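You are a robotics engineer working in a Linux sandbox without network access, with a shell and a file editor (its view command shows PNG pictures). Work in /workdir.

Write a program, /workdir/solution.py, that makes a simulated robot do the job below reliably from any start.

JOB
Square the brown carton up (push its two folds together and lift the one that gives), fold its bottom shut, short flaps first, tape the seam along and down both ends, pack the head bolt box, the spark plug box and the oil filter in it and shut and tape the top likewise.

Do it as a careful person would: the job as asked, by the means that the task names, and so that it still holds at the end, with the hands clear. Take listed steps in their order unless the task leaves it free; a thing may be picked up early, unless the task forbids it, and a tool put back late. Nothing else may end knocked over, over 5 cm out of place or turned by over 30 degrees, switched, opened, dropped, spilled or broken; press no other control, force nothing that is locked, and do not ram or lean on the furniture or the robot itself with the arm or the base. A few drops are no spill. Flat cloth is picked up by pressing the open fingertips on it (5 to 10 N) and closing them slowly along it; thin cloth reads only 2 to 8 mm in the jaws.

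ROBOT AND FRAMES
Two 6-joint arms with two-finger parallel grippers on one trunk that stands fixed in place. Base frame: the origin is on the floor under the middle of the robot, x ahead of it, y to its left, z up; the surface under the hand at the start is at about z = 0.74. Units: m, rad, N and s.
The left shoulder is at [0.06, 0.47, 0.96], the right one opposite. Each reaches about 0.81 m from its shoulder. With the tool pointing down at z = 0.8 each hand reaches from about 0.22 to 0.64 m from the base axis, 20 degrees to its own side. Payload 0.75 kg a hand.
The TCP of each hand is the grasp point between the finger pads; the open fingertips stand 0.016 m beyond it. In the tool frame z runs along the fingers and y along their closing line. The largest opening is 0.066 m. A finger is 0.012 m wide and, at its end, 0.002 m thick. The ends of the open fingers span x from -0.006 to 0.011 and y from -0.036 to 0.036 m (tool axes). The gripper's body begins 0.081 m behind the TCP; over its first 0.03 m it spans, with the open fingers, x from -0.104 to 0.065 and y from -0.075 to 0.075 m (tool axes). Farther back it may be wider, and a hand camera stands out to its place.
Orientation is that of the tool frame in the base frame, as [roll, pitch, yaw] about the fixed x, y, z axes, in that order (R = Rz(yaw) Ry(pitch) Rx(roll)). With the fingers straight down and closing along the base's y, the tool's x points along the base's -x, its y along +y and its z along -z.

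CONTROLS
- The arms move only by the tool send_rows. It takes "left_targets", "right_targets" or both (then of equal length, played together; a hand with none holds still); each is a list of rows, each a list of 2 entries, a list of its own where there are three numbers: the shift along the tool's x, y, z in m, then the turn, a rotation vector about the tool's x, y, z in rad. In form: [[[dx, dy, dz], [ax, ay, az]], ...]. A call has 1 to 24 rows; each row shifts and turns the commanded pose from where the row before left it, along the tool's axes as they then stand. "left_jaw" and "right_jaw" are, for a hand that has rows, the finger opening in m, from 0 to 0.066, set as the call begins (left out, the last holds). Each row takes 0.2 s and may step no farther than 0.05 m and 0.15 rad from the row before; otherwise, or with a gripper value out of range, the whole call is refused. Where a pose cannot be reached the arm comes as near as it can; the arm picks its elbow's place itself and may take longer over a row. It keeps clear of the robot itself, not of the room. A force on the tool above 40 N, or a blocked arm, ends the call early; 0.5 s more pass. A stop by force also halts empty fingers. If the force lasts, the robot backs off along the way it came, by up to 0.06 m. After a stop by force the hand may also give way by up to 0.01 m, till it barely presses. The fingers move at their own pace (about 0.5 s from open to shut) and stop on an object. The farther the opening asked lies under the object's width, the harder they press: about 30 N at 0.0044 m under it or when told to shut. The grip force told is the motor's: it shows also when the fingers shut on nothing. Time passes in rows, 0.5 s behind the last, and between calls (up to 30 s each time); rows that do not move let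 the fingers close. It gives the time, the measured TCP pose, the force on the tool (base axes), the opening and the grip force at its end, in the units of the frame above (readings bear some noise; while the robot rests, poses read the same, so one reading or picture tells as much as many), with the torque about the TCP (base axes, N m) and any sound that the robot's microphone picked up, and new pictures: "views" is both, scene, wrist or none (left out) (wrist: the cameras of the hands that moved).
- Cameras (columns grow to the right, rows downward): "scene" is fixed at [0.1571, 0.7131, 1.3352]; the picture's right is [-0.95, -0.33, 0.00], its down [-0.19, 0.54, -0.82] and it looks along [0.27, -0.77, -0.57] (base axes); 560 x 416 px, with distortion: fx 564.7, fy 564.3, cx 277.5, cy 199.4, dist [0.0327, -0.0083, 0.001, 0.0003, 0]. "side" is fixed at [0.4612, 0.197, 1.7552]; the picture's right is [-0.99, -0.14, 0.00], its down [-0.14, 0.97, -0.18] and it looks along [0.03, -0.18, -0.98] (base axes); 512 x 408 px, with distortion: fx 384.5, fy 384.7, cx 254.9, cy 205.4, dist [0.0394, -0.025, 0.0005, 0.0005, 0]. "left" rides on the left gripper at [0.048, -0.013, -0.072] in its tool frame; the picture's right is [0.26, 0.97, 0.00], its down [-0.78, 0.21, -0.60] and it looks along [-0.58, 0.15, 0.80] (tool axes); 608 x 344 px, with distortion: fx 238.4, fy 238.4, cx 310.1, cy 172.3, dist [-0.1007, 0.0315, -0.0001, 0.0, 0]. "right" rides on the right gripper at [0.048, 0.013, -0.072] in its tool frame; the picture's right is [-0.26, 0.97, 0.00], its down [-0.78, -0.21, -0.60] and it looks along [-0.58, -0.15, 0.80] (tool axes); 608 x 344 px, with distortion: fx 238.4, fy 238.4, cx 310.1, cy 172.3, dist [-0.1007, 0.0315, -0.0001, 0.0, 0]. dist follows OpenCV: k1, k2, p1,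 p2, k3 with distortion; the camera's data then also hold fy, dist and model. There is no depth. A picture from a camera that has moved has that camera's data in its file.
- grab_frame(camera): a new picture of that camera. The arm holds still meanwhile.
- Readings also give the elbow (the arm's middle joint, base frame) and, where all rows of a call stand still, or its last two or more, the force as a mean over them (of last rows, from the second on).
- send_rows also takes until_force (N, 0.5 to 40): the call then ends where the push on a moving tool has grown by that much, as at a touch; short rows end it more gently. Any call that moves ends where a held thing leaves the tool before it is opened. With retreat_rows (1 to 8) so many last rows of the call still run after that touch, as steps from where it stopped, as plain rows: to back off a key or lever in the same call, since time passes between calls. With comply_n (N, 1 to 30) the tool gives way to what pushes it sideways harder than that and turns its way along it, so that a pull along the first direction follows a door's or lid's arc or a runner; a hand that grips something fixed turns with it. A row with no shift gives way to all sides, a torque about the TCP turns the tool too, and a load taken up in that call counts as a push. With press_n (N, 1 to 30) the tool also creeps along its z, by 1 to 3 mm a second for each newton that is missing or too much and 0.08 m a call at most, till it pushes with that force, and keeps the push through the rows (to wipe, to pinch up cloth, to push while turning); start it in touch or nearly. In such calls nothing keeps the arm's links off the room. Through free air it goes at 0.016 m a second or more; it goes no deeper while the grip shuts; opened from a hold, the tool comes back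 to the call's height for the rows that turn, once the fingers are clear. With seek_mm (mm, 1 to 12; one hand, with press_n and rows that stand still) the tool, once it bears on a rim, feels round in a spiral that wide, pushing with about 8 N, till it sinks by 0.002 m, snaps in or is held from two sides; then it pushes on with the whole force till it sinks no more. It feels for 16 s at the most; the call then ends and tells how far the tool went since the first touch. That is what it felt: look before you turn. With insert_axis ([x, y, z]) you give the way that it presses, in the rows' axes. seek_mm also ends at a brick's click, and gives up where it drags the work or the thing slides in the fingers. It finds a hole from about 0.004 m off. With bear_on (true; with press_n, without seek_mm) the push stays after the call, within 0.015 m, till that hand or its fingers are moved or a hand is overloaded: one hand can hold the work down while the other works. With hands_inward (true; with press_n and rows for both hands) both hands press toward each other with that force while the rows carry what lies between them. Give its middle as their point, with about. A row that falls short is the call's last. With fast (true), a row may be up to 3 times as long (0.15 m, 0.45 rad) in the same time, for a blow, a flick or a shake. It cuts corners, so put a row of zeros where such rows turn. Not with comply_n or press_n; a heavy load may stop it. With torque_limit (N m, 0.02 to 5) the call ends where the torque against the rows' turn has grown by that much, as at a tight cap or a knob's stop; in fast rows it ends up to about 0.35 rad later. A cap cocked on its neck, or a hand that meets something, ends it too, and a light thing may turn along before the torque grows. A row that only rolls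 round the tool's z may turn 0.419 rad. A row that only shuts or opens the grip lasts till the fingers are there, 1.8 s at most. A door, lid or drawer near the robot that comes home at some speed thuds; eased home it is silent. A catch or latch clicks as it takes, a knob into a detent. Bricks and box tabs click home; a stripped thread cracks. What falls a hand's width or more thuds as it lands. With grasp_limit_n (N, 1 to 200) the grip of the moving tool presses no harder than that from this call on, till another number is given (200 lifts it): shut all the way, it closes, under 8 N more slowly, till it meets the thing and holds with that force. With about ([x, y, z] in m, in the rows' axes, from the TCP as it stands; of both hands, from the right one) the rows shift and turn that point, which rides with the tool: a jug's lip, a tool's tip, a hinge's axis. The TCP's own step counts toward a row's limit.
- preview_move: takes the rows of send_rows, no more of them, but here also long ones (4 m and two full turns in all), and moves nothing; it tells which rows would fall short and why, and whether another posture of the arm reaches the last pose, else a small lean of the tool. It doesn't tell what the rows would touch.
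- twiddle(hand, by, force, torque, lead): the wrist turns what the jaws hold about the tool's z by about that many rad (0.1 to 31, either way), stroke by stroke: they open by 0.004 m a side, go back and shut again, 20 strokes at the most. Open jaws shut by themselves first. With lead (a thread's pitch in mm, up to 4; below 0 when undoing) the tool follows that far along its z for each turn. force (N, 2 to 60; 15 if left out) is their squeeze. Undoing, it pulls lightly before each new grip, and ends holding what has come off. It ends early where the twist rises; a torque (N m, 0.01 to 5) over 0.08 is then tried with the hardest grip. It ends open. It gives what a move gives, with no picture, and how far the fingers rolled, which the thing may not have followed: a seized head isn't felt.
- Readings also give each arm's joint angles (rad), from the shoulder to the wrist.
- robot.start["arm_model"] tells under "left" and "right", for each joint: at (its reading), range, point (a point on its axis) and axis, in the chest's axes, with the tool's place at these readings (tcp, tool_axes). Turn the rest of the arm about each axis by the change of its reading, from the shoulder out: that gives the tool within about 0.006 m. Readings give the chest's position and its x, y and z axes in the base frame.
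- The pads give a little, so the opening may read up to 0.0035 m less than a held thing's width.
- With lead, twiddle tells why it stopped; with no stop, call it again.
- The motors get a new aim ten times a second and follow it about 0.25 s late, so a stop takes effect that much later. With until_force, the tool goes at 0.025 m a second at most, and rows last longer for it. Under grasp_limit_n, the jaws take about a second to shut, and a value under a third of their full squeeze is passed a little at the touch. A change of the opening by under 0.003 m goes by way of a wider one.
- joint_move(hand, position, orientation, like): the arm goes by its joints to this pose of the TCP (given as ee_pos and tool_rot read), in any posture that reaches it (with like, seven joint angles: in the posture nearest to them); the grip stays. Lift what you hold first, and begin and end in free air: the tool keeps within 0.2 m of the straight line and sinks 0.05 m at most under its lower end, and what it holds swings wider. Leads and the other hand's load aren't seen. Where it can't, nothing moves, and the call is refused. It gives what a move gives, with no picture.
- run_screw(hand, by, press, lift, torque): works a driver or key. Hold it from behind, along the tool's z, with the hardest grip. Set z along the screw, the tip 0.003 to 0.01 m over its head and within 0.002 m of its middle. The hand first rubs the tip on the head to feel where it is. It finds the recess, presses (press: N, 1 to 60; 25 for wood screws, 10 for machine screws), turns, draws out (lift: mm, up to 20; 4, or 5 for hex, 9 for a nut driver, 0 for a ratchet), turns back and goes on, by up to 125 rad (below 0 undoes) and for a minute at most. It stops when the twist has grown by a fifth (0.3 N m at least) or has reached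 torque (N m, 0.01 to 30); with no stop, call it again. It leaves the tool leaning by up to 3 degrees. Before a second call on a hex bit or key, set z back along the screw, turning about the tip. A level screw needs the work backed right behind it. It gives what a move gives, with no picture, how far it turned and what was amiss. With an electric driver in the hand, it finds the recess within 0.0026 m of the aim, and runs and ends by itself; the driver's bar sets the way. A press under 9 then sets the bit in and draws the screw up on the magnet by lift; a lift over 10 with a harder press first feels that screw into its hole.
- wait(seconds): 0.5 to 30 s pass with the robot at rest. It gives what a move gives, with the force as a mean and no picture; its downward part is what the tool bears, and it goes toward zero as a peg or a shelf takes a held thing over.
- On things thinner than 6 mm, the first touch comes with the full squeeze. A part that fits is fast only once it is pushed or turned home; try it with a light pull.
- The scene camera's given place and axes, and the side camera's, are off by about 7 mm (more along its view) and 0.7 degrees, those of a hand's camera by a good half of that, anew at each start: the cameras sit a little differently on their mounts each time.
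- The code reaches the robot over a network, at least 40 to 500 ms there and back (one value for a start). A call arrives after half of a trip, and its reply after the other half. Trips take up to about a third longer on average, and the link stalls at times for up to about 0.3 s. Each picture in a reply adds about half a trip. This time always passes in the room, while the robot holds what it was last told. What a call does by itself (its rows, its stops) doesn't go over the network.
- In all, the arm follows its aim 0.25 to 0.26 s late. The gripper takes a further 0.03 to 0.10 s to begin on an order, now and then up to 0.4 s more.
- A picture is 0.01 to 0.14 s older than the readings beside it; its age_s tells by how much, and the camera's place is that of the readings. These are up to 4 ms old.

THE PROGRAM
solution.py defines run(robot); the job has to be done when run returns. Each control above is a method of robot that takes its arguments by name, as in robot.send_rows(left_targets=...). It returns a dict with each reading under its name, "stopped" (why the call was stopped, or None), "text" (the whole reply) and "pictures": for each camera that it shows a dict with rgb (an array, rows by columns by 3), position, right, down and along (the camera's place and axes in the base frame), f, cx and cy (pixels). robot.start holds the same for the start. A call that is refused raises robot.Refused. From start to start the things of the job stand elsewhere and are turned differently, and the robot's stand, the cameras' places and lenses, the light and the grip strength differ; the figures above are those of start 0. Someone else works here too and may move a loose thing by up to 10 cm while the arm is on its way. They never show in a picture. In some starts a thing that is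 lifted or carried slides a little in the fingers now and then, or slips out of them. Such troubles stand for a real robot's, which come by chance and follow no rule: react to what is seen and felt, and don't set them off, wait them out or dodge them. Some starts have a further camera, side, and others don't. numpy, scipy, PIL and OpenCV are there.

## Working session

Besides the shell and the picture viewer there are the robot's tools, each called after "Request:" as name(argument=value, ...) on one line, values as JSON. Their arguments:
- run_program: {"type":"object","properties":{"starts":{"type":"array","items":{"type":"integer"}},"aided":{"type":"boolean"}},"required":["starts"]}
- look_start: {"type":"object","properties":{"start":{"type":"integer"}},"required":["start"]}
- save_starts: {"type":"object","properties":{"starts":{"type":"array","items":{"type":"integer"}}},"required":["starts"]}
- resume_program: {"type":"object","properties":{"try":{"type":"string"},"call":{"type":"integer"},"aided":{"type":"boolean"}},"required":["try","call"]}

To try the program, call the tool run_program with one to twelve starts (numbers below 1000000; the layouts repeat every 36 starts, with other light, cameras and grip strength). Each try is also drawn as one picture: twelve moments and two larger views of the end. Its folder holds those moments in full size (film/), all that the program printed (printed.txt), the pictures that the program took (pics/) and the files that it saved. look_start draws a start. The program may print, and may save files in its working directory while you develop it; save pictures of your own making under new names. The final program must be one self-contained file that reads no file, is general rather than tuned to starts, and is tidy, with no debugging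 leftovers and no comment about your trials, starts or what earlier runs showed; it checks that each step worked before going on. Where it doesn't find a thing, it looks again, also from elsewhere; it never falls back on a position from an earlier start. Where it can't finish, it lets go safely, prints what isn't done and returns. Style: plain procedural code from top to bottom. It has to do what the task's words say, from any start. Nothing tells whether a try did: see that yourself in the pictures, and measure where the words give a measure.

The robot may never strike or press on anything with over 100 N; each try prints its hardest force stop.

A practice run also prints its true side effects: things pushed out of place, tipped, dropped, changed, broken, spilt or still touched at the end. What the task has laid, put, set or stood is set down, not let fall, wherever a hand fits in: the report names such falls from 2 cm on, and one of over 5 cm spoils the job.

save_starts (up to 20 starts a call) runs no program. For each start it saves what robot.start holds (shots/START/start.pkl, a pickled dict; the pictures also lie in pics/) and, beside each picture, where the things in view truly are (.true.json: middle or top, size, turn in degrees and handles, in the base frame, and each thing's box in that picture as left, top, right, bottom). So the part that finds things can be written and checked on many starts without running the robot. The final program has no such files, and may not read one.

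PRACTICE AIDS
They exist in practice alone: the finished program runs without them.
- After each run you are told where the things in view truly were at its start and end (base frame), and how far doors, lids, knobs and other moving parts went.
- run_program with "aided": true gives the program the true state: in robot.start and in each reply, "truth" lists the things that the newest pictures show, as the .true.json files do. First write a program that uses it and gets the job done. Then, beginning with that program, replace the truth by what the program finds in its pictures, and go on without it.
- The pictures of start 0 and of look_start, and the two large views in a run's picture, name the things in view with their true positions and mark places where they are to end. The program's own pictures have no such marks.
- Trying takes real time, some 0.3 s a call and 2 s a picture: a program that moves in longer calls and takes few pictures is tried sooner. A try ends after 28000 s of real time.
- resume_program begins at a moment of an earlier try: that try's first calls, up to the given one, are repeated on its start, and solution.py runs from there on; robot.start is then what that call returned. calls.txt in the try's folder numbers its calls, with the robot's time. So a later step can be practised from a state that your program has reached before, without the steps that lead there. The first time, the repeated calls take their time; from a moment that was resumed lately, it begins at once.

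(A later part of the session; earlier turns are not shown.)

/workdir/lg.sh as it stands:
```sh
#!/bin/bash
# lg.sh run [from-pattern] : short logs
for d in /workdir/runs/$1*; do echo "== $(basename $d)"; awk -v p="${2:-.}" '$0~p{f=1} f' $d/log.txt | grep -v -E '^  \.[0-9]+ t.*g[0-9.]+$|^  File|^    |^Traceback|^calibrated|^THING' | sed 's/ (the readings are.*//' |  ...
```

```bash
cd /workdir; cat src/h_tape.py; ls src; ls runs/077_start12 | head -30
```

```text
# ---------------------------------------------------------------- taping
#
# The gun is taken from above by its handle. As it is lifted it swings in the fingers, until it hangs at an angle to them.

GUN_SPHERES = np.array([[-0.13, -0.017, 0, 0.02], [-0.05, -0.017, 0, 0.02], [0.036, 0.01, 0, 0.052], [0.1, -0.01, 0, 0.033], [0.1415, -0.05, 0, 0.02]])
HANGING = vec(37, 0, 0, 0, 0, 0)
SAG = vec(0, 0, -4.5, 0, 0, 0)


def gun_in_hand(figures):
    """The gun's frame in the tool frame, by its swing, its other two turns and its shift."""
    return (shift(figures[3:] + 0.012 * EZ) @ turn('y', figures[0] - 90) @ turn('x', 180 + figures[1]) @ turn('z', figures[2])
            @ shift(0.002 * EZ - GRIP))


def note_held_gun(figures):
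    JOB['held'] = np.array(figures, float)
    ARM['right']['load'] = np.column_stack([apply(gun_in_hand(figures), GUN_SPHERES[:, :3]), GUN_SPHERES[:, 3]])


def gun_tilting_way(T, skew, drag, hanging):
    """Down to the handle, and up along an arc round the gun's head, which is first dragged some way toward the robot."""
    tilts = np.r_[0, 0, np.arange(0, 64, 7), 63]
    head = vec(0.154, GRIP[1], -GUN_HEIGHT)
    grips = origin(shift(head - np.outer(drag * np.minimum(tilts / 30, 1), EX)) @ turn('y', tilts) @ shift(GRIP - head))
    above = 0.01 + np.r_[0.1, 0.045, np.zeros(10), 0.04]
    return T @ shift(grips + np.outer(above, EZ)) @ turn('y', (hanging - 27) * tilts / 63) @ pointing(skew, 90, 180)


def roller_way(T, stations, held):
    """The tool's poses for the roller's stations.

    A station is how far the roller is past the carton's middle, its height over the lid, how far the gun leans forward,
    and the forces along the seam and downward (N), for which the soft arm is sent farther.
    """
    along, height, lean, push, bear = np.array(stations, float).T

    def tool(lean):
        return T @ shift(-along, 0, LID + height) @ turn('y', 90 - lean) @ turn('x', 90) @ shift(-ROLLER) @ inverse(gun_in_hand(held))

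    moment = -push * (0.2355 * cos(lean) + 0.033 * sin(lean)) - bear * (0.2355 * sin(lean) - 0.033 * cos(lean))
    return at(origin(tool(lean)) - np.outer(0.004 * push, axis(T, 0)) - np.outer(0.0022 * bear, EZ), tool(lean + 11.5 * moment))


ROLLING = END_WALL + ROLLER_RADIUS
HOVER = (-0.165, -0.04, -12, 0, 0)
SEAM = [HOVER, (-ROLLING, -0.065, -12, 3.5, 0), (-ROLLING, 0, -12, 3.5, 0), (-0.06, ROLLER_RADIUS, 10, 1, 3.5), (0, ROLLER_RADIUS, 30, 1, 3.5),
        (0.1, ROLLER_RADIUS, 45, 1, 3.5), (0.14, -0.005, 58, 0, 0), (0.12, -0.05, 58, 0, 0), (0.16, -0.05, 58, 0, 0), (0.13, 0.08, 25, 0, 0)]


def hold_down_way(T, along, across, slant, dip, heights):
    return fingertip(T @ shift(along, across, LID + 0.005 + np.array(heights)) @ pointing(slant, dip))


def straddle_way(T):
    """The open fingertips press both long flaps shut."""
    return hold_down_way(T, -0.03, 0, -15, 45, (0.09, 0.055, 0.002, -0.04))


def aside_way(T):
    """The fingertips hold the carton by the edge of its far flap, out of the gun's way."""
    return hold_down_way(T, 0, 0.066, -43, 35, (0.02, -0.05))


def taping_mark(T):
    note_held_gun(HANGING)
    mark = rate('right', roller_way(T, SEAM, HANGING), 0.02, ('table',), ('carton', 'tape gun'))[0]
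    ARM['right']['load'] = np.zeros((0, 4))
    return min(mark, rate('left', np.concatenate([straddle_way(T)[:3], aside_way(T)]), WIDE, (), ('carton',))[0])


def turning_way(lifted, hover, way_round):
    """From where the gun was lifted to the carton's end, turning about the upright so that it swings no further."""
    azimuths = heading(axis(lifted, 1)), heading(axis(hover, 1))
    total = (azimuths[1] - azimuths[0]) % 360 - 360 * way_round
    level = subdivide({'right': [lifted, at(origin(hover), turn('z', -total) @ hover)]}, 0.02, 0.05)['right']
    return at(origin(level), turn('z', np.linspace(0, total, len(level))) @ level)


def take_gun():
    """Picks the gun up and brings it to the carton's near end."""
    last_seen = JOB['tape gun']
    find_thing('tape gun', 'right')
    if 'gun home' not in JOB or np.linalg.norm(origin(JOB['tape gun']) - origin(last_seen)) > 0.03:
        JOB['gun home'] = JOB['tape gun']
    hover = roller_way(JOB['carton'], [HOVER], HANGING)[0]

    def way_of(skew, drag, way_round):
        lifting = gun_tilting_way(JOB['tape gun'], skew, drag, HANGING[0])
        return np.concatenate([lifting, turning_way(lifting[-1], hover, way_round)[1:]])

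    options = [(abs(skew) / 30 + drag, skew, drag, way_round) for skew in range(-12, 13, 3) for drag in (0.02, 0.07, 0.12, 0.17) for way_round in (0, 1)]
    plans = {'right': best('right', way_of, options, 0.05, ('table',), ('tape gun',))}
    approach(plans)
    check_thing('tape gun', 'right')
    glide(part_of(plans, 1, 2), 0.02)
    glide(part_of(plans, 2, 3), 0.01)
    settle('right')
    set_jaws({'right': 0})
    wait(1)
    dbg_gun('gripped')
    if abs(opening('right') - 0.0216) > 0.004:
        raise RuntimeError('the handle of the gun is not in the fingers')
    del OBSTACLES['tape gun']
    note_held_gun(HANGING)
    ARM['right']['busy'] = 'tape gun'
    glide(part_of(plans, 3, 13), 0.025)
    glide(part_of(plans, 13), 0.025)
    settle('right')
    dbg_gun('hover')


def put_gun_back():
    """Sets the gun's head down where it lay, and lowers the handle in an arc."""
    measure_held_gun()
    along, beside, height = roller_place()
    if along > -0.16 and abs(beside) < 0.06:
        stations = [(along, max(height, 0.06), 20, 0, 0), (HOVER[0], 0.05, 15, 0, 0)] if along > -0.11 else [HOVER]
        glide({'right': roller_way(JOB['carton'], stations, JOB['held'])}, 0.02)

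    def way_of(skew, drag, way_round):
        lifting = gun_tilting_way(JOB['gun home'] @ turn('z', skew), 0, drag, JOB['held'][0])
        return np.concatenate([lifting, turning_way(lifting[-1], aim('right'), way_round)[1:]])[::-1]

    crowding = {skew: max(0.06 - clearance(apply(JOB['gun home'] @ turn('z', skew), GUN_SPHERES[:, :3]), ()), 0) for skew in range(-15, 16, 3)}
    options = [(abs(skew) / 25 + 20 * crowding[skew] + 3 * drag, skew, drag, way_round)
               for skew in crowding for drag in (0, 0.04, 0.08, 0.12, 0.17) for way_round in (0, 1)]
    plan = best('right', way_of, options, 0.05, ('table',))
    dbg('lowering', plan['mark'], plan['choice'])
    glide({'right': plan['way'][:-12]}, 0.025)
    measure_held_gun()
    way = way_of(*plan['choice'])
    glide({'right': way[-13:-12]}, 0.01)
    press({'right': way[-12:-2]}, 0.012)
    settle('right')
    dbg_gun('down')
    set_jaws({'right': 0.05})
    ARM['right'].update(busy=None, load=np.zeros((0, 4)))
    note_thing('tape gun', JOB['gun home'] @ turn('z', plan['choice'][0]))
    glide({'right': way[-2:]}, 0.02)
    find_thing('tape gun', 'right')
    dbg('gun left', place_of(inverse(JOB['gun home']) @ JOB['tape gun']))


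def held_gun_shape(figures):
    T = where('right') @ gun_in_hand(figures)
    return [('red', block(T @ shift(-0.0885, -0.017, 0.001), vec(0.0645, 0.0105, 0.0155))),
            ('orange', drum(T @ shift(ROLL), (0.052, 0.052), (-0.022, 0.026)))]


def measure_held_gun(*views):
    """Sees how the gun hangs in the fingers. Says whether that could be seen."""
    views = [*views, take('scene'), take('right')]
    results = []
    for swing_by in (0, 14, -14, 28, -28):
        if max((share for _, _, share in results), default=0) < 0.55:
            results.append(fit(held_gun_shape, views, JOB['held'] + vec(swing_by, 0, 0, 0, 0, 0), (10, 3, 2, 0.008, 0.001, 0.008), (30, 16, 8, 4, 3)))
    figures, doubt, share = max(results, key=lambda result: result[2])
    dbg('HELD', figures * vec(1, 1, 1, 1000, 1000, 1000), doubt * vec(1, 1, 1, 1000, 1000, 1000), share, len(results)); dbg_save('held')
    if share > 0.55:
        note_held_gun(figures)
    return share > 0.55


def roller_place():
    """How far the roller is past the carton's middle, beside its seam and over its lid."""
    return apply(inverse(JOB['carton']) @ where('right') @ gun_in_hand(JOB['held']), ROLLER) * vec(-1, 1, 1) - LID * EZ


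def roll(*stations, step=0.005):
    """Takes the roller through stations and steers it toward the seam. Says whether the tape was heard."""
    text = press({'right': roller_way(JOB['carton'] @ shift(0, JOB['steer'], 0), stations, JOB['held'])}, step)
    JOB['steer'] = np.clip(JOB['steer'] - 0.5 * roller_place()[1], -0.025, 0.025)
    dbg_gun(np.array(stations[-1]) * vec(1000, 1000, 1, 1, 1))
    return any(line.startswith('heard') and ('rip' in line or 'snap' in line) for line in text.split('\n'))


def hold_flaps_shut():
    T = JOB['carton']
    way = straddle_way(T)
    mark, q = rate('left', np.concatenate([way[:3], aside_way(T)[:1]]), WIDE, (), ('carton',))
    approach({'left': {'mark': mark, 'q': q, 'jaw': WIDE, 'choice': ()}})
    ARM['left']['busy'] = 'carton'
    glide({'left': way[1:2]}, 0.02)
    check_carton('left')
    bear_down('left', way[2:])
    dbg_truth('straddled')


def tape_near_end():
    """Rolls up the near end wall, pushing harder until the tape comes, and over the edge."""
    lean = HOVER[2]
    for push in (3.1, 3.7, 4.4, None):
        if push is None:
            raise RuntimeError('the tape does not stick to the near end')
        roll((-ROLLING - 0.008, -0.068, lean, 0, 0), step=0.01)
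        roll((-ROLLING, -0.068, lean, push, 0))
        if roll((-ROLLING, -0.025, lean, push, -1)):
            break
        roll((-ROLLING - 0.008, -0.025, lean, 0, 0), step=0.01)
    roll((-ROLLING, -0.01, lean, push, -1), (-ROLLING, -0.002, lean, push, 0))
    roll((-ROLLING + 0.002, 0.008, -10, 2, 0), (-ROLLING + 0.007, 0.015, -8, 1.5, 0), step=0.003)
    roll((-END_WALL, 0.015, -5, 1.3, 0), (-0.107, ROLLER_RADIUS, -3, 1, 2), step=0.003)
    roll((-0.095, ROLLER_RADIUS, 0, 0.8, 3.5), (-0.06, ROLLER_RADIUS, 10, 0.3, 3.5))


def tape_top():
    """Rolls along the seam, while the left hand makes way and holds the carton by its far flap."""
    aside = aside_way(JOB['carton'])
    press({'left': [at(origin(aim('left')) * vec(1, 1, 0) + origin(aside[0]) * EZ, aim('left')), aside[0]]}, 0.012, {'left': 0.03})
    bear_down('left', aside[1:])
    heard = [roll((along, ROLLER_RADIUS, lean, push, 3.5), step=0.007) for along, lean, push in ((-0.02, 23, 0.3), (0.02, 33, 1), (0.06, 40, 1), (0.1, 45, 1))]
    if not any(heard):
        raise RuntimeError('the tape does not stick to the seam')


def tape_far_end():
    """Rolls off the far edge, comes back against the wall just under it, rolls down, and tears the tape off."""
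    roll((0.113, ROLLER_RADIUS, 50, 1, 2.5))
    note_held_gun(JOB['held'] + SAG)
    pried = JOB['held'][2]
    roll((0.142, 0.004, 58, 0, 0))
    measure_held_gun()
    roll((0.14, -0.022, 58, 0, 0))
    settle('right')
    dbg_gun('settled')
    roll((ROLLING, -0.022, 58, 0, 0))
    JOB['held'][2] = pried
    roll((ROLLING, -0.022, 58, -2.3, 0))
    roll((ROLLING, -0.045, 58, -2.3, 0.5))
    roll((ROLLING, -0.072, 58, -2.3, 0.5))
    roll((0.155, -0.06, 58, 0, 0), step=0.008)
    for height in (0.08, 0.11, 0.14):
        if roll((0.16, height - 0.07, 45, 0, 0), (0.14, height, 25, 0, 0), step=0.015):
            return


def lay_tape():
    views = []
    while not (views and measure_held_gun(views[-1])):
        if len(views) == 3:
            raise RuntimeError('the gun is not seen in the fingers')
        views.append(look('left', apply(where('right') @ gun_in_hand(JOB['held']), ROLL), 0.3, views, steep=0.1))
    JOB['steer'] = 0
    glide({'right': roller_way(JOB['carton'], [HOVER], JOB['held'])}, 0.01)
    settle('right')
    hold_flaps_shut()
    tape_near_end()
    tape_top()
    tape_far_end()
    lifted = aside_way(JOB['carton'])[0]
    glide({'left': [lifted, shift(0.06 * (EZ - axis(lifted, 2))) @ lifted]}, 0.012)
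    ARM['left']['busy'] = None
    note_carton(JOB['carton'], JOB['square'], SHUT, JOB['lower'])


def tape_is_on():
    """Looks whether the tape lies along the whole seam and down both ends."""
    for hand in HANDS:
        end = JOB['carton'] @ turn('z', 90 - 90 * SIDE[hand]) @ shift(-END_WALL, 0, LID)
        strip = np.array([(0, 0, -down) for down in np.arange(0.014, 0.04, 0.005)] + [(along, 0, 0) for along in np.arange(0.014, 0.12, 0.008)])
        views = []
        while len(views) < 3:
            views.append(look(hand, origin(end), 0.27, views, steep=0, toward=axis(end, 0)))
            values, visible = np.moveaxis([seen_as(views[-1], 'tape', apply(end, strip + vec(0, across, 0))) for across in (-0.05, -0.01, 0.01, 0.05)], 1, 0)
            taped = values[1:3].max(0) - values[[0, 3]].mean(0) > 0.08
            dbg('TAPE', hand, np.round(values[1:3].max(0) - values[[0, 3]].mean(0), 2), values[[0, 3]].mean(), visible.min())
            if (~taped).sum() < 2:
                break
        else:
            return False
    return True


def tape_seam():
    for _ in range(2):
        if JOB['upper'][2:].min() < 40:
            fold_long_flaps()
        bring_carton([taping_mark], TAPING_PLACE)
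        dbg_mark('longs%d' % DEV['step'])
        take_gun()
        dbg_mark('gun%d' % DEV['step'])
        lay_tape()
        dbg_mark('tape%d' % DEV['step'])
        put_gun_back()
        find_standing()
        if tape_is_on():
            return
    if JOB['upper'][2:].min() < 80:
        raise RuntimeError('the tape does not hold the flaps')
a_geometry.py
b_arms.py
c_vision.py
d_things.py
e_looking.py
f_carton.py
g_flaps.py
h_tape.py
i_packing.py
j_job.py
calls.txt
film
film.png
fit_063_headboltbox.jpg
fit_063_sparkplugbox.jpg
fit_065_oilfilter.jpg
fit_065_sparkplugbox.jpg
fit_067_tapegun.jpg
fit_073_check.jpg
fit_089_carton.jpg
fit_095_check.jpg
fit_112_carton.jpg
fit_119_check.jpg
fit_147_carton.jpg
fit_156_check.jpg
fit_173_carton.jpg
fit_181_check.jpg
fit_197_carton.jpg
fit_206_check.jpg
fit_225_carton.jpg
fit_231_check.jpg
fit_250_carton.jpg
fit_252_tapegun.jpg
fit_254_last.jpg
fit_270_held.jpg
fit_275_check.jpg
fit_307_held.jpg
fit_328_held.jpg
fit_333_held.jpg
fit_344_tapegun.jpg
```

```bash
cd /workdir; for s in 1 2 3 4 9 12 23 26; do echo "start $s: $(stat -c %y runs/077_start$s/log.txt | cut -c12-19) calls $(wc -l < runs/077_start$s/calls.txt) $(tail -1 runs/077_start$s/calls.txt | cut -c1-60)"; done; ls -la --time-style=full-iso runs/077_start12/mark_* | awk '{print $7,$9}' | cut -c1-8,19- | sort; cat dev/hooks.py 2>/dev/null | head -5; cat mk2.py
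```

```text
start 1: 17:09:28 calls 846 846 1542.9 s send_rows
start 2: 17:08:06 calls 586 586 1108.8 s send_rows
start 3: 16:53:24 calls 416 416 789.8 s send_rows
start 4: 16:56:19 calls 494 494 957.3 s send_rows
start 9: 16:54:14 calls 469 469 846.2 s send_rows
start 12: 18:12:26 calls 754 754 1985.1 s send_rows
start 23: 17:00:31 calls 564 564 1082.5 s send_rows
start 26: 17:15:40 calls 837 837 1748.8 s send_rows
16:36:08 runs/077_start12/mark_s0.pkl
16:40:04 runs/077_start12/mark_s1.pkl
16:41:31 runs/077_start12/mark_s2.pkl
16:45:48 runs/077_start12/mark_longs3.pkl
16:46:35 runs/077_start12/mark_gun3.pkl
16:49:20 runs/077_start12/mark_tape3.pkl
16:50:31 runs/077_start12/mark_s3.pkl
16:51:52 runs/077_start12/mark_s4.pkl
17:02:55 runs/077_start12/mark_s5.pkl
17:04:14 runs/077_start12/mark_heover.pkl
17:05:14 runs/077_start12/mark_hein.pkl
17:05:14 runs/077_start12/mark_s6.pkl
17:06:05 runs/077_start12/mark_spover.pkl
17:07:03 runs/077_start12/mark_s7.pkl
17:07:03 runs/077_start12/mark_spin.pkl
import pickle, base64, time, traceback, sys
DEV = {'log': None, 'n': 0, 'truth': {}, 't0': time.time(), 'step': 0}
def _f(v):
    if isinstance(v, np.ndarray):
        if v.shape == (4, 4): return 'T(%s|%s)' % (np.round(origin(v), 3), np.round(Rotation.from_matrix(v[:3, :3]).as_euler('xyz', degrees=True)).astype(int))
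#!/usr/bin/env python3
# mk2.py [dev files...] [@run:mark] | final
import sys,base64,pickle,glob,re
out=''.join(open(f).read() for f in sorted(glob.glob('/workdir/src/*.py')));res='RESUME=[]\n'
if sys.argv[1:]==['final']:
    out=''.join(l for l in out.splitlines(True) if not l.strip().startswith('dbg')); assert 'dbg' not in out
    out=out.rstrip('\n')+'\n'
else:
    out+=open('/workdir/dev/hooks.py').read()
    for a in sys.argv[1:]:
        if a.startswith('@'):
            run,m=a[1:].split(':'); d=sorted(glob.glob(f'/workdir/runs/{run}*'))[-1]; b=open(f'{d}/mark_{m}.pkl','rb').read()
            res+='RESUME.append(%r)\n'%base64.b64encode(b).decode(); print('resume',d.split('/')[-1],pickle.loads(b)['n'])
        else: out+=open(f'/workdir/dev/{a}.py').read()
    out+=res
open('/workdir/solution.py','w').write(out); compile(out,'s','exec')
```

```bash
cd /workdir; cat dev/hooks.py | cut -c1-220; sed -n '1,400p' runs/077_start12/log.txt | grep -c .
```

```text
import pickle, base64, time, traceback, sys
DEV = {'log': None, 'n': 0, 'truth': {}, 't0': time.time(), 'step': 0}
def _f(v):
    if isinstance(v, np.ndarray):
        if v.shape == (4, 4): return 'T(%s|%s)' % (np.round(origin(v), 3), np.round(Rotation.from_matrix(v[:3, :3]).as_euler('xyz', degrees=True)).astype(int))
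        return np.array2string(v, precision=3, suppress_small=True, max_line_width=300)
    if isinstance(v, (float, np.floating)): return '%.4g' % v
    if isinstance(v, (tuple, list)): return '(' + ' '.join(_f(x) for x in v) + ')'
    if isinstance(v, dict): return '{' + ' '.join('%s:%s' % (k, _f(x)) for k, x in v.items()) + '}'
    return str(v)
def dbg(*a):
    if DEV['log'] is None: DEV['log'] = open('log.txt', 'w') if 'OFFLINE' not in globals() else sys.stdout
    print(*[_f(x) for x in a], file=DEV['log'], flush=True)
def dbg_reply(paths):
    r = ROBOT['reply']
    extra = [l.split(' (the readings')[0] for l in r['text'].split('\n') if l and not l.startswith(('left_', 'right_', 'clock', 'chest', 'right joints', 'left joints', 'stops so'))]
    s = '  .%d t%.0f' % (DEV['n'], r['clock'])
    for h in paths:
        DEV.setdefault('loads', []).append((h, joints(h, ARM[h]['command'], bend_of(h))[0], motor_joints(h, r), r[h + '_ft_force'], r[h + '_wrist_torque'], DEV['n']))
        m = where(h); a = forward(h, ARM[h]['q'])[0]
        s += ' %s %s e%s r%s F%s g%.1f' % (h[0], np.round(origin(m), 3), np.round((origin(m) - origin(a)) * 1000).astype(int), np.round(np.degrees(rotation_vector(m @ inverse(a)))).astype(int), np.round(r[h + '_ft_force'
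    dbg(s, *extra)
class Counter:
    def __init__(s, r): s._r = r
    def __getattr__(s, k):
        v = getattr(s._r, k)
        if k in ('start', 'Refused'): return v
        def f(*a, **kw):
            DEV['n'] += 1; r = v(*a, **kw)
            DEV['fresh'] = {t['name']: t for t in r.get('truth') or []} or DEV.get('fresh', {})
            DEV['truth'].update(DEV['fresh'])
            return r
        return f
STATE = ('ARM', 'OBSTACLES', 'CAMERA', 'JOB')
def dbg_mark(name):
    st = {k: globals()[k] for k in STATE if k in globals()}
    st.update(step=DEV['step'] + (name[0] == 's' and name[1:].isdigit()), n=DEV['n'], name=name, truth=DEV['truth'], reply={k: v for k, v in ROBOT['reply'].items() if k not in ('pictures', 'truth')})
    pickle.dump(st, open('mark_%s.pkl' % name, 'wb')); dbg('MARK', name, DEV['n'], 'real %.0f s' % (time.time() - DEV['t0']), 'cpu %.0f' % time.process_time())
def dbg_begin(robot):
    DEV['truth'].update({t['name']: t for t in robot.start.get('truth') or []})
    start_arms(Counter(robot))
    if not RESUME: return None
    st = min((pickle.loads(base64.b64decode(r)) for r in RESUME), key=lambda st: np.abs(vec(*st['reply']['left_ee_pos'], *st['reply']['right_ee_pos']) - vec(*robot.start['left_ee_pos'], *robot.start['right_ee_pos'])).sum
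    for k in STATE:
        if k in st: globals()[k].clear(); globals()[k].update(st[k])
    JOB.setdefault('packed', []); JOB['carton'][2, 3] > 0.79 and JOB['square'] > 80 and abs(JOB['carton'][2, 2]) > 0.9 and JOB.pop('tube', None) is None; DEV['step'] = st.get('step', 0)
    return st['name']
def dbg_truth(tag='', cam='side'):
    """an extra picture, only for the truth"""
    try: r = ROBOT['robot'].grab_frame(camera=cam)
    except Exception: r = ROBOT['robot'].grab_frame(camera='scene')
    dbg_state(tag)
def dbg_state(tag=''):
    T = DEV.get('fresh', {}); c = T.get('brown carton', {})
    dbg('##', tag, c.get('centre'), c.get('yaw'), c.get('tilt'), ' '.join('%s=%d' % (''.join(w[0] for w in n[13:].replace(' flap', '').replace('bottom', 'B').replace('top', 'T').split()), t['now']) for n, t in sorted(T.i
def dbg_view(view): del DEV.setdefault('views', [])[:-12]; DEV['views'].append(dict({k: v for k, v in view.items() if k != 'colours'}, n=DEV['n'], truth=DEV.get('fresh')))
def dbg_draw(shape, view, T, edge, k=2):
    im = cv2.resize(view['rgb'], None, fx=k, fy=k, interpolation=cv2.INTER_CUBIC)
    for _, c in shape:
        n = len(c) // 2
        for i, j in [(a + o, (a + 1) % n + o) for o in (0, n) for a in range(n)] + ([(a, a + n) for a in range(n)] if n == 4 else []):
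            P = np.linspace(c[i], c[j], 8)
            if (((P - origin(T)) @ axis(T, 2)) > 0.02).all():
                cv2.polylines(im, [np.clip((distort(view, flatten(T, P)) + 0.5) * k * 16 - 8, -1e5, 1e5).astype(np.int32)], False, (0, 255, 255), 1, cv2.LINE_AA, 4)
    if edge is not None:
        for p, e in zip(edge[3], misses(shape, [view], [T], [edge])[0]): cv2.circle(im, tuple(((p + 0.5) * k).astype(int).tolist()), 2, (0, 0, 255) if abs(e) < 2 else (255, 0, 0), -1)
    return im
def dbg_fit(shape, views, eyes, edges): DEV['fit'] = (shape, views, eyes, edges)
def dbg_ims(k=2):
    shape, views, eyes, edges = DEV['fit']
    return [dbg_draw(shape, *a, k) for a in zip(views, eyes, edges)]
def dbg_gauge():
    return DEV.get('gauge', np.eye(4))
def dbg_save(tag):
    if 'OFFLINE' in globals(): return
    DEV['k'] = DEV.get('k', 0) + 1
    ims = dbg_ims(1); h = max(i.shape[0] for i in ims)
    cv2.imwrite('fit_%03d_%s.jpg' % (DEV['n'], tag.replace(' ', '')), np.hstack([np.pad(i, ((0, h - i.shape[0]), (0, 0), (0, 0))) for i in ims[-3:]])[:, :, ::-1])
def dbg_thing(name, place, doubt, share):
    t = DEV['truth'].get(name if name != 'tape gun' else 'red tape gun')
    dbg('THING', name, place, 'doubt', doubt * vec(1000, 1000, 1), 'share', share, 'true', t and (t['centre'], t['yaw'], t.get('tilt'))); dbg_save(name)
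def dbg_carton(figures, doubt, share, n):
    dbg('CARTON', figures, 'doubt', np.round(doubt * np.r_[1000, 1000, np.ones(len(doubt) - 2)], 1), 'share', share, 'fits', n); dbg_state(); dbg_save('carton')
def dbg_check(d, share):
    dbg('CHECK', d * vec(1000, 1000, 1), 'share', share); dbg_save('check')
def stages(robot, steps):
    at = dbg_begin(robot); names = [n for n, _ in steps]
    try:
        for n, f in steps[names.index(at) + 1 if at else 0:]:
            f(); dbg_mark(n)
    except Exception:
        dbg(traceback.format_exc()); print(traceback.format_exc()[-300:])
    pickle.dump(DEV.get('loads', []), open('loads.pkl', 'wb'))
    pickle.dump(DEV.get('views', [])[-40:], open('views.pkl', 'wb'))
def dbg_leaflet(place, views):
    t = DEV['truth'].get('leaflet')
    dbg('LEAFLET', place, origin(lying(*place) @ shift(0.0965, 0, 0))[:2], 'true', t and (t['centre'], t['yaw'] + 90), match(probes(leaflet_shape(lying(0, 0, 0))), lying(*place, 0)[None], views))
def dbg_gun(tag):
    dbg_truth(tag); g = DEV['fresh'].get('red tape gun')
    if not g: return
    W = where('right'); c, h = vec(*g['centre']), vec(*g['handles'][0]); I = inverse(W)
    s = '   gun in tool c %s h %s' % (np.round(apply(I, c) * 1000), np.round(apply(I, h) * 1000))
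    if 'held' in JOB:
        G = W @ gun_in_hand(JOB['held']); C = inverse(JOB['carton'])
        u = axis(JOB['carton'], 0); d = unit(c - h); y = unit(u - d * (u @ d)); a = np.arctan2(0.017, 0.094); gx = d * np.cos(a) - y * np.sin(a); gy = d * np.sin(a) + y * np.cos(a); ro = c + 0.1415 * gx - 0.05 * gy
        if 'gauge' not in JOB and 'brown carton left wall' in DEV['truth']:
            t = DEV['truth']['brown carton']; b = t['yaw'] + DEV['truth']['brown carton left wall']['now']
            JOB['gauge'] = (origin(JOB['carton']) - vec(*t['centre']) - 0.077 * vec(cos(b), sin(b), 0)) * vec(1, 1, 0)
        ro = ro + JOB.get('gauge', 0)
        f = lambda p: np.round((apply(C, p) * vec(-1, 1, 1) - LID * EZ) * 1000)
        s += ' roller true %s model %s lean %.0f model %.0f' % (f(ro), f(apply(G, ROLLER)), np.degrees(np.arctan2(gx @ u, -gx[2])), np.degrees(np.arctan2(axis(G, 0) @ u, -axis(G, 0)[2])))
    dbg(s, g['yaw'], g['tilt'])
def dbg_part(name, hand, tag):
    r = ROBOT['robot'].grab_frame(camera=hand); g = DEV['fresh'].get(name)
    if not g: dbg('PART', name, tag, 'unseen'); return
    c = vec(*g['centre']) + JOB.get('gauge', 0)
    dbg('PART', name[:5], hand, tag, g['centre'], g['yaw'], g.get('tilt'), 'in tool', np.round(apply(inverse(where(hand)), c) * 1000), 'in carton', np.round(apply(inverse(JOB['carton']), c) * 1000), 'gap', opening(hand) 

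def dbg_resume(robot):
    if dbg_begin(robot): del STEPS[:DEV['step']]
    if 'LAST' in globals(): del STEPS[LAST + 1 - DEV['step']:]
def dbg_end():
    pickle.dump(DEV.get('views', [])[-40:], open('views.pkl', 'wb')); dbg('END', ROBOT['reply']['clock'])
399
```

```bash
cd /workdir; W=200 ./lg.sh 077_start12 | grep -v -E '^## \[|gun in tool|^HELD|^TAPE|^shutting|^LAST|^check|^tip' | sed 's/  */ /g' | awk '/MARK s4|mark s4|s4/{f=1} f' | cut -c1-190 | head -90
```

```text
MARK s4 381 real 1146 s cpu 38
place [ 0.39 -0.13 -66. ] 0.2625 139
approach {left:(1 (30 0)) right:(1 (30 0))}
CHECK [ 0.715 0.899 -0.979] share 0.5709
gripped 0.002854 0.009061
## carried (0.471 -0.101 0.797) -68 90 bB=90 bT=0 bw=91 fB=90 fT=1 lB=91 lT=0 lw=88 rB=92 rT=0 rw=88
## set 0 (0.473 -0.102 0.792) -67 90 bB=90 bT=0 bw=91 fB=90 fT=1 lB=91 lT=0 lw=88 rB=92 rT=0 rw=88
CARTON [ 0.394 -0.133 -67.296 92.549 -0.062 -1.923 0.017 1.47 ] doubt [0.2 0.4 0.1 0.3 0.9 2. 0.3 0.2] share 0.9524 fits 1
## (0.473 -0.102 0.792) -68 90 bT=0 bw=91 fB=90 fT=1 lB=91 lT=0 lw=88 rB=92 rT=0 rw=88
place [ 0.37 -0.15 -66. ] 0.3973 232
approach {left:(0.9841 (30 0)) right:(1 (30 0))}
CHECK [ 0.964 2.351 -0.194] share 0.6667
gripped 0.002445 0.009751
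## carried (0.451 -0.12 0.799) -67 90 bB=90 bT=0 bw=91 fB=90 fT=1 lB=91 lT=0 lw=88 rB=92 rT=0 rw=88
## set 0 (0.452 -0.121 0.792) -67 90 bB=90 bT=0 bw=91 fB=90 fT=1 lB=91 lT=0 lw=88 rB=92 rT=0 rw=88
CARTON [ 0.373 -0.152 -67.008 92.437 -0.118 -2.835 -0.001 1.993] doubt [0.2 0.4 0.1 0.3 0.9 2.5 0.3 0.3] share 0.9213 fits 1
## (0.452 -0.12 0.792) -67 90 bT=0 bw=91 fB=90 fT=1 lB=91 lT=0 lw=88 rB=92 rT=0 rw=88
place [ 0.35 -0.15 -74. ] 0.3469 163
approach {left:(1 (20 0)) right:(1 (30 0))}
CHECK [ 0.332 1.688 -0.393] share 0.677
gripped 0.002759 0.0103
## carried (0.435 -0.129 0.799) -75 90 bB=90 bT=0 bw=91 fB=90 fT=1 lB=91 lT=0 lw=88 rB=92 rT=0 rw=88
## set 0 (0.437 -0.132 0.792) -75 90 bB=90 bT=0 bw=91 fB=90 fT=1 lB=91 lT=0 lw=88 rB=92 rT=0 rw=88
CARTON [ 0.353 -0.153 -74.882 91.823 -0.649 3.435 0.258 1.729] doubt [0.2 0.4 0.1 0.3 0.8 0.9 0.3 0.5] share 0.9271 fits 1
## (0.437 -0.13 0.792) -75 90 bT=0 bw=91 fB=90 fT=1 lB=91 lT=0 lw=88 rB=92 rT=0 rw=88
approach {left:(-0.06199 (30 52)) right:(1 (20 60))}
CHECK [ 0.94 1.094 -0.355] share 0.7447
## spreading (0.433 -0.141 0.792) -79 90 bB=90 bT=-29 bw=91 fB=90 fT=-18 lB=91 lT=1 lw=88 rB=92 rT=0 rw=88
 .468 t888 l [ 0.464 -0.125 0.882] e[-12 -15 41] r[-4 0 0] F[ 2 -3 -5] g0.0 r [ 0.23 -0.194 0.843] e[1 1 1] r[0 0 0] F[-1 -2 0] g0.0 left hand out of reach, approached as far as the arm can:
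TROUBLE Traceback (most recent call last):
RuntimeError: a move was cut short: stopped in row 3 (left hand): the force on the tool passed its limit at 42 N

CARTON [ 0.483 -0.102 -51.728 90.924 -1.608 0.661 5.854 -4.877] doubt [0.4 0.4 0.2 0.3 0.5 0.8 1.7 0.6] share 0.6499 fits 2
## (0.551 -0.055 0.792) -52 90 bB=90 bT=-61 bw=91 fB=90 fT=-5 lB=90 lT=-1 lw=88 rB=91 rT=0 rw=88
CARTON [ 0.481 -0.104 -51.93 91.094 -1.56 -3.668 -20.425 -5.415] doubt [0.2 0.3 0.2 0.2 0.3 1.7 0.8 0.4] share 0.7842 fits 2
## (0.551 -0.055 0.792) -52 90 bB=90 bT=-61 bw=91 fT=-5 lB=90 lT=-1 lw=88 rB=91 rT=0 rw=88
place [ 0.39 -0.13 -66. ] 0.2811 139
approach {left:(0.641 (30 0)) right:(0.26 (20 0 -36))}
CHECK [ 1.71 4.273 -0.323] share 0.5444
gripped 5.624e-05 0.01164
## carried (0.475 -0.098 0.804) -66 91 bB=90 bT=-61 bw=91 fB=90 fT=-5 lB=90 lT=-1 lw=88 rB=91 rT=0 rw=88
## set 0 (0.476 -0.099 0.793) -66 90 bB=90 bT=-61 bw=91 fB=90 fT=-5 lB=90 lT=-1 lw=88 rB=91 rT=0 rw=88
CARTON [ 0.394 -0.129 -66.164 91.81 -1.09 -0.354 -56.745 -5.429] doubt [0.2 0.3 0.1 0.3 0.6 0.7 0.6 0.2] share 0.9709 fits 1
## (0.474 -0.098 0.792) -66 90 bT=-61 bw=91 fB=90 fT=-5 lB=90 lT=-1 lw=88 rB=91 rT=0 rw=88
place None 0.6054 0
approach {left:(0.4854 (30 52)) right:(1 (20 60))}
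CHECK [ 1.155 0.79 -0.767] share 0.8502
## spreading (0.501 -0.088 0.792) -73 87 bB=90 bT=-65 bw=91 fB=90 fT=-5 lB=90 lT=0 lw=88 rB=91 rT=0 rw=88
## spread (0.552 -0.047 0.801) -57 88 bB=90 bT=-61 bw=91 fB=90 fT=-6 lB=90 lT=-4 lw=88 rB=91 rT=0 rw=88
CARTON [ 0.459 -0.093 -65.379 91.23 -1.902 -1.98 -60.592 -66.348] doubt [0.3 0.3 0.1 0.3 0.6 0.8 0.6 0.6] share 0.8301 fits 2
## (0.538 -0.061 0.792) -66 90 bB=90 bT=-60 bw=91 fB=90 fT=-5 lB=90 lT=-2 lw=88 rB=91 rT=0 rw=88
place [ 0.43 -0.21 -90. ] 0.6672 35
approach {left:(0.5172 (30 0)) right:(0.919 (40 0))}
CHECK [0.405 1.813 0.418] share 0.3258
gripped 0.002781 0.009045
## carried (0.518 -0.21 0.795) -92 87 bB=90 bT=-60 bw=91 fB=90 fT=-5 lB=90 lT=-2 lw=88 rB=91 rT=0 rw=88
## set -0 (0.52 -0.213 0.792) -92 90 bB=90 bT=-60 bw=91 fB=90 fT=-5 lB=90 lT=-2 lw=88 rB=91 rT=0 rw=88
CARTON [ 0.433 -0.211 -91.955 90.906 -4.359 -5.526 -58.663 -62.741] doubt [ 0.2 0.3 0.2 0.3 1.2 1.8 0.6 11.4] share 0.6246 fits 2
## (0.52 -0.211 0.792) -92 90 bB=90 bT=-60 bw=91 fT=-5 lB=90 lT=-2 lw=88 rB=91 rT=0 rw=88
CARTON [ 0.433 -0.211 -92.008 90.64 -2.994 2.463 -58.645 -62.859] doubt [ 0.2 0.3 0.1 0.2 0.3 0.3 0.6 11.5] share 0.6747 fits 2
## (0.52 -0.211 0.792) -92 90 bB=90 bT=-60 bw=91 fB=90 fT=-5 lB=90 lT=-2 lw=88 rT=0 rw=88
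CARTON [ 0.435 -0.209 -90.771 89.71 -1.832 -1.671 -59.637 -25.01 ] doubt [0.3 0.3 0.2 0.3 0.4 0.7 0.4 1.2] share 0.7912 fits 2
## (0.52 -0.211 0.792) -92 90 bB=90 bT=-60 bw=91 fB=90 fT=-5 lB=90 lT=-2 lw=88 rB=91 rT=0 rw=88
place None 0.1632 1583
MARK s5 568 real 1809 s cpu 237
handing 0.3547 [ 0.279 0.001 90. ]
approach {left:(0.6667 (180 20 0 1))}
PART head left gripped (0.386 0.081 0.764) 116 0 in tool [-1. -3. 10.] in carton [-289. -63. -28.] gap 39.5
PART head left carried (0.286 0.003 0.853) 90 0 in tool [-2. -2. 9.] in carton [-209. -162. 60.] gap 39.5
PART head left down [0] (0.285 0 0.755) 90 0 in tool [-3. -3. 9.] in carton [-206. -163. -37.] gap 39.5
PART head left left (0.285 0 0.755) 90 0 in tool [ 34. -4. 104.] in carton [-206. -163. -37.] gap 51.7
MARK heover 599 real 1888 s cpu 237
handing 0.5047 None
approach {right:(0.3547 (0 180 0))}
PART head right gripped (0.286 0 0.755) 90 0 in tool [1. 0. 7.] in carton [-206. -162. -37.] gap 39.5
PART head right carried (0.445 -0.248 0.956) 179 16 in tool [-0. -0. 8.] in carton [ 40. 1. 163.] gap 39.5
PART head right down [-3] (0.444 -0.249 0.766) 179 16 in tool [-1. 0. 7.] in carton [ 41. -0. -26.] gap 39.5
PART head right left (0.444 -0.252 0.762) 178 0 in tool [ -3. -51. 200.] in carton [ 44. -0. -30.] gap 51.7
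MARK hein 634 real 1948 s cpu 238
MARK s6 634 real 1948 s cpu 238
handing 0.2158 [ 0.299 0.016 120. ]
approach {left:(0.4388 (180 20 -14 0))}
PART spark left gripped (0.456 0.115 0.761) 116 0 in tool [ 2. -4. 13.] in carton [-324. 7. -31.] gap 51.7
PART spark left carried (0.304 0.021 0.848) 118 10 in tool [ 4. -2. 14.] in carton [-228. -144. 55.] gap 49.4
PART spark left down [8] (0.304 0.017 0.756) 119 8 in tool [ 3. -3. 14.] in carton [-224. -144. -36.] gap 48.6
PART spark left left (0.304 0.016 0.753) 119 0 in tool [ 37. -2. 106.] in carton [-223. -144. -39.] gap 61.9
MARK spover 663 real 1999 s cpu 239
handing 0.3658 None
approach {right:(0.2158 (0 0 1))}
PART spark right gripped (0.304 0.016 0.753) 119 0 in tool [ 1. 1. 10.] in carton [-223. -144. -39.] gap 47.1
```

```bash
cd /workdir; grep -n -E 'MARK s7' runs/077_start12/log.txt; awk '/MARK s7/{f=1} f' runs/077_start12/log.txt | grep -v -E '^  \.|^  File|^    ' | cut -c1-170 | sed 's/  */ /g' | head -40; grep -E '^THING|^LEAF|^EDGE' runs/077_start12/log.txt | head -8 | cut -c1-200; grep -n -B3 -A3 '43 N' runs/077_start12/log.txt | cut -c1-260 | head -30
```

```text
741:MARK s7 692 real 2057 s cpu 240
MARK s7 692 real 2057 s cpu 240
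THING oil filter [ 0.521 0.151 -1.215] doubt [0.271 0.234 2.587] share 1 true ((0.527 0.151 0.775) 116 0)
handing -0.4568 [ 0.299 0.001 120. ]
place None 0.1632 1583
THING oil filter [ 0.522 0.151 -1.791] doubt [0.269 0.25 4.459] share 0.9831 true ((0.527 0.151 0.775) 116 0)
handing -0.4568 [ 0.299 0.001 120. ]
place None 0.1632 1583
THING oil filter [ 0.521 0.15 -6.018] doubt [0.286 0.242 3.43 ] share 1 true ((0.527 0.151 0.775) 116 0)
handing -0.4568 [ 0.299 0.001 120. ]
place None 0.1632 1583
THING oil filter [ 0.521 0.151 -3.657] doubt [0.291 0.231 2.612] share 0.9844 true ((0.527 0.151 0.775) 116 0)
handing -0.4568 [ 0.299 0.001 120. ]
place None 0.1632 1583
TROUBLE Traceback (most recent call last):
RuntimeError: the oil filter cannot be brought within reach

CARTON [ 0.432 -0.21 -91.107 90.731 -2.643 1.558 -58.4 -4.696] doubt [0.3 0.3 0.1 0.2 0.3 0.3 0.4 0.3] share 0.9193 fits 1
## (0.519 -0.21 0.792) -91 90 bB=90 bT=-61 bw=91 fB=90 fT=-5 lB=89 lT=-2 lw=88 rT=0 rw=88
THING oil filter [0.522 0.149 2.556] doubt [0.311 0.318 3.166] share 1 true ((0.527 0.151 0.775) 116 0)
handing -0.6547 [ 0.299 0. 120. ]
place None -0.03471 1583
THING oil filter [0.522 0.148 2.889] doubt [0.268 0.273 4.532] share 0.9355 true ((0.527 0.151 0.775) 116 0)
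handing -0.6547 [ 0.299 0. 120. ]
place None -0.03471 1583
THING oil filter [0.521 0.149 6.905] doubt [0.317 0.314 2.66 ] share 0.9839 true ((0.527 0.151 0.775) 116 0)
handing -0.6547 [ 0.299 0. 120. ]
place None -0.03471 1583
THING oil filter [0.522 0.149 8.644] doubt [0.288 0.297 3.771] share 0.9833 true ((0.527 0.151 0.775) 116 0)
handing -0.6547 [ 0.299 0. 120. ]
place None -0.03471 1583
TROUBLE Traceback (most recent call last):
RuntimeError: the oil filter cannot be brought within reach

CARTON [ 0.432 -0.209 -91.014 90.186 -2.588 1.831 -58.696 -5.181] doubt [0.2 0.2 0.1 0.2 0.4 0.3 0.6 0.2] share 0.8976 fits 1
## (0.519 -0.21 0.792) -91 90 bB=90 bT=-61 bw=91 fB=90 fT=-5 lB=89 lT=-2 lw=88 rB=89 rT=0 rw=88
THING oil filter [0.521 0.15 8.641] doubt [0.266 0.241 4.427] share 0.9667 true ((0.527 0.151 0.775) 116 0)
handing -0.6774 [ 0.299 0.001 120. ]
place None -0.05737 1583
THING oil filter [ 0.521 0.15 11.588] doubt [0.302 0.241 3.546] share 0.9839 true ((0.527 0.151 0.775) 116 0)
handing -0.6774 [ 0.299 0.001 120. ]
LEAFLET [ 0.657 -0.223  7.875] [ 0.753 -0.209] true ((0.77 -0.311 0.873) 6) [0.339]
THING head bolt box [  0.378   0.08  116.266] doubt [0.356 0.564 0.347] share 0.9875 true ((0.384 0.08 0.763) 116 0)
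THING spark plug box [ 0.226  0.142 90.   ] doubt [10. 10.  8.] share 0 true ((0.456 0.116 0.761) 116 0)
THING spark plug box [  0.451   0.116 115.136] doubt [0.479 0.634 0.902] share 0.7282 true ((0.456 0.116 0.761) 116 0)
THING oil filter [0.522 0.151 1.726] doubt [0.507 0.406 7.839] share 0.84 true ((0.527 0.15 0.775) 116 0)
THING tape gun [ 0.437 -0.615 13.127] doubt [0.436 0.443 0.39 ] share 1 true ((0.444 -0.616 0.769) 12 0)
EDGE 0.2549 0.2389 0.4229
THING tape gun [ 0.437 -0.616 12.9  ] doubt [0.279 0.232 0.15 ] share 0.9895 true ((0.444 -0.616 0.769) 12 0)
63-  .78 t178 l [ 0.32  -0.072  0.756] e[-1  1 -1] r[0 0 0] F[-5  7  3] g0.0 r [ 0.337 -0.475  0.757] e[-3  0 -1] r[0 0 0] F[-9 -2 18] g0.0
64-  .79 t179 l [ 0.321 -0.073  0.756] e[0 0 1] r[0 0 0] F[-8 16  4] g0.0 r [ 0.338 -0.475  0.756] e[-2  1  1] r[0 0 0] F[-11  -1  21] g0.0
65-  .80 t180 l [ 0.321 -0.073  0.756] e[ 0 -1  3] r[0 0 0] F[-8 14  7] g0.0 r [ 0.338 -0.475  0.756] e[-2  0  3] r[1 0 0] F[-17  -2  31] g0.0
66:  .81 t181 r [ 0.339 -0.474  0.758] e[-1  2  7] r[1 0 0] F[0 1 1] g0.0 stopped in row 1 (right hand): the force on the tool passed its limit at 43 N
67-TROUBLE Traceback (most recent call last):
68-  File "solution.py", line 2071, in attempt
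69-    step(*arguments)
--
82-    return send(paths, jaws, **options)
83-  File "solution.py", line 311, in send
84-    raise RuntimeError('a move was cut short: %s' % (reply['stopped'] or 'out of reach'))
85:RuntimeError: a move was cut short: stopped in row 1 (right hand): the force on the tool passed its limit at 43 N (the readings are from after the stop); the commanded pose is now the measured one
86-
87-  .82 t182 l [ 0.321 -0.067  0.777] e[ 0  2 -4] r[0 0 0] F[  9 -16  -5] g0.0
88-  .83 t183 r [ 0.337 -0.479  0.779] e[-2 -2 -4] r[0 0 0] F[-1  1 -7] g0.0
```

View /workdir/runs/077_start12/film.png

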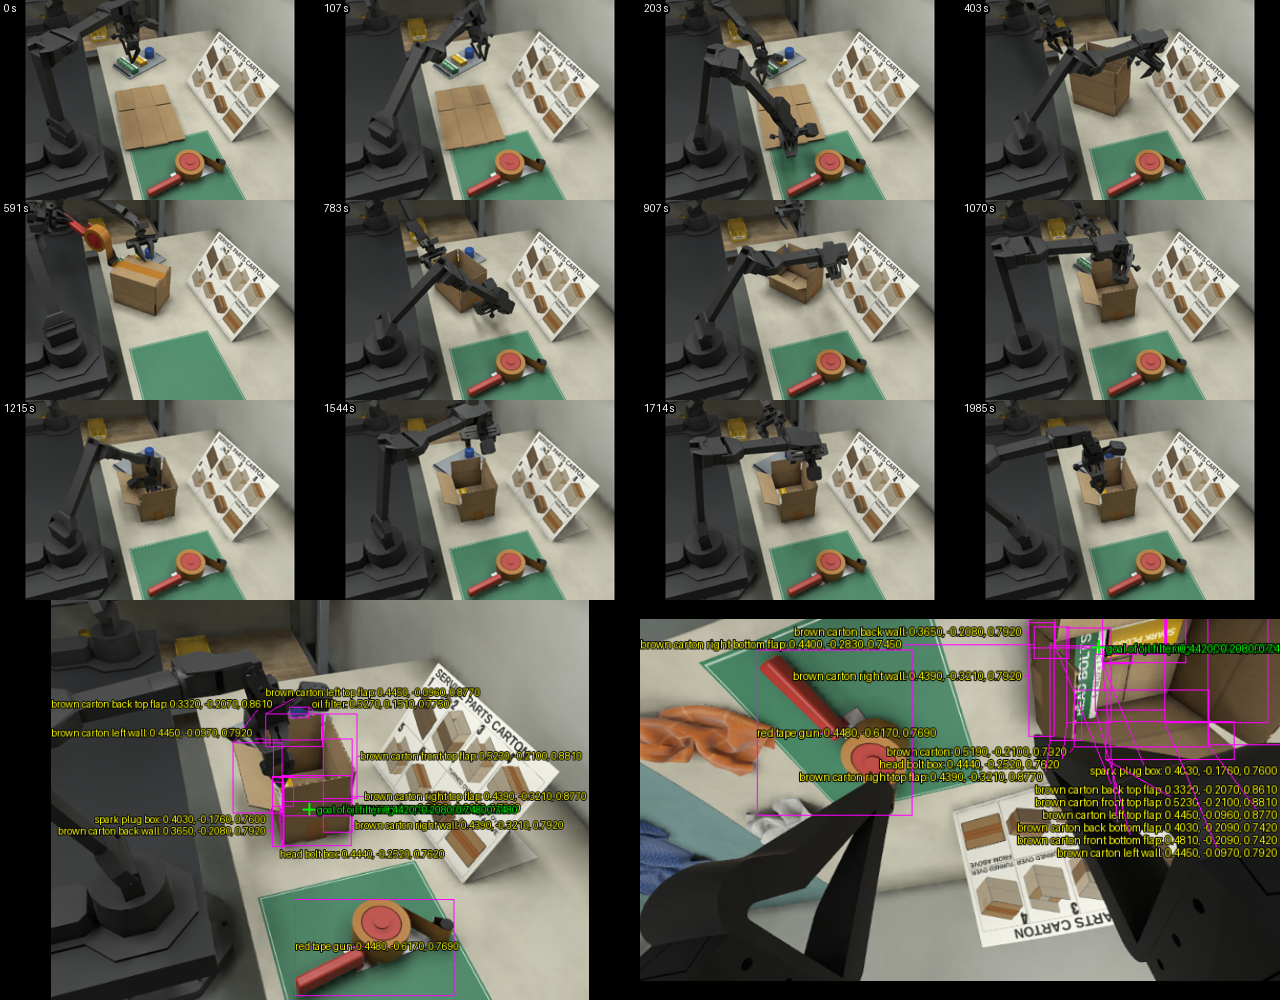

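```bash
cd /workdir; cat > sl.sh <<'E'
#!/bin/bash
# sl.sh run from to : short log between patterns (no call lines unless stopped)
d=$(ls -d /workdir/runs/$1* | head -1)
awk -v p="${2:-.}" -v q="${3:-ZZZZ}" '$0~p{f=1} $0~q{if(f)exit} f' $d/log.txt | grep -v -E '^  \.[0-9]+ t.*g[0-9.]+( heard.*)?$|^  File|^    |^TROUBLE|^calibrated|^$|^## \[|gun in tool|^shutting|^tip height' | sed 's/ (the readings are.*//; s/  */ /g; s/ doubt \[[^]]*\]//; s/ [bl]w=[0-9]*//g; s/ rw=[0-9]*//; s/RuntimeError: /!! /' | if [ -n "$NB" ]; then sed 's/ [bflr]B=[-0-9]*//g'; else cat; fi | cut -c1-${W:-170}
E
chmod +x sl.sh; NB=1 ./sl.sh 077_start2/ 'MARK s3' 2>/dev/null | head -60; echo; NB=1 ./sl.sh 077_start1/ 'MARK s8' | head -24
```

```text
awk: fatal: cannot open file `/workdir/runs/077_start1/calls.txt/log.txt' for reading: Not a directory
```

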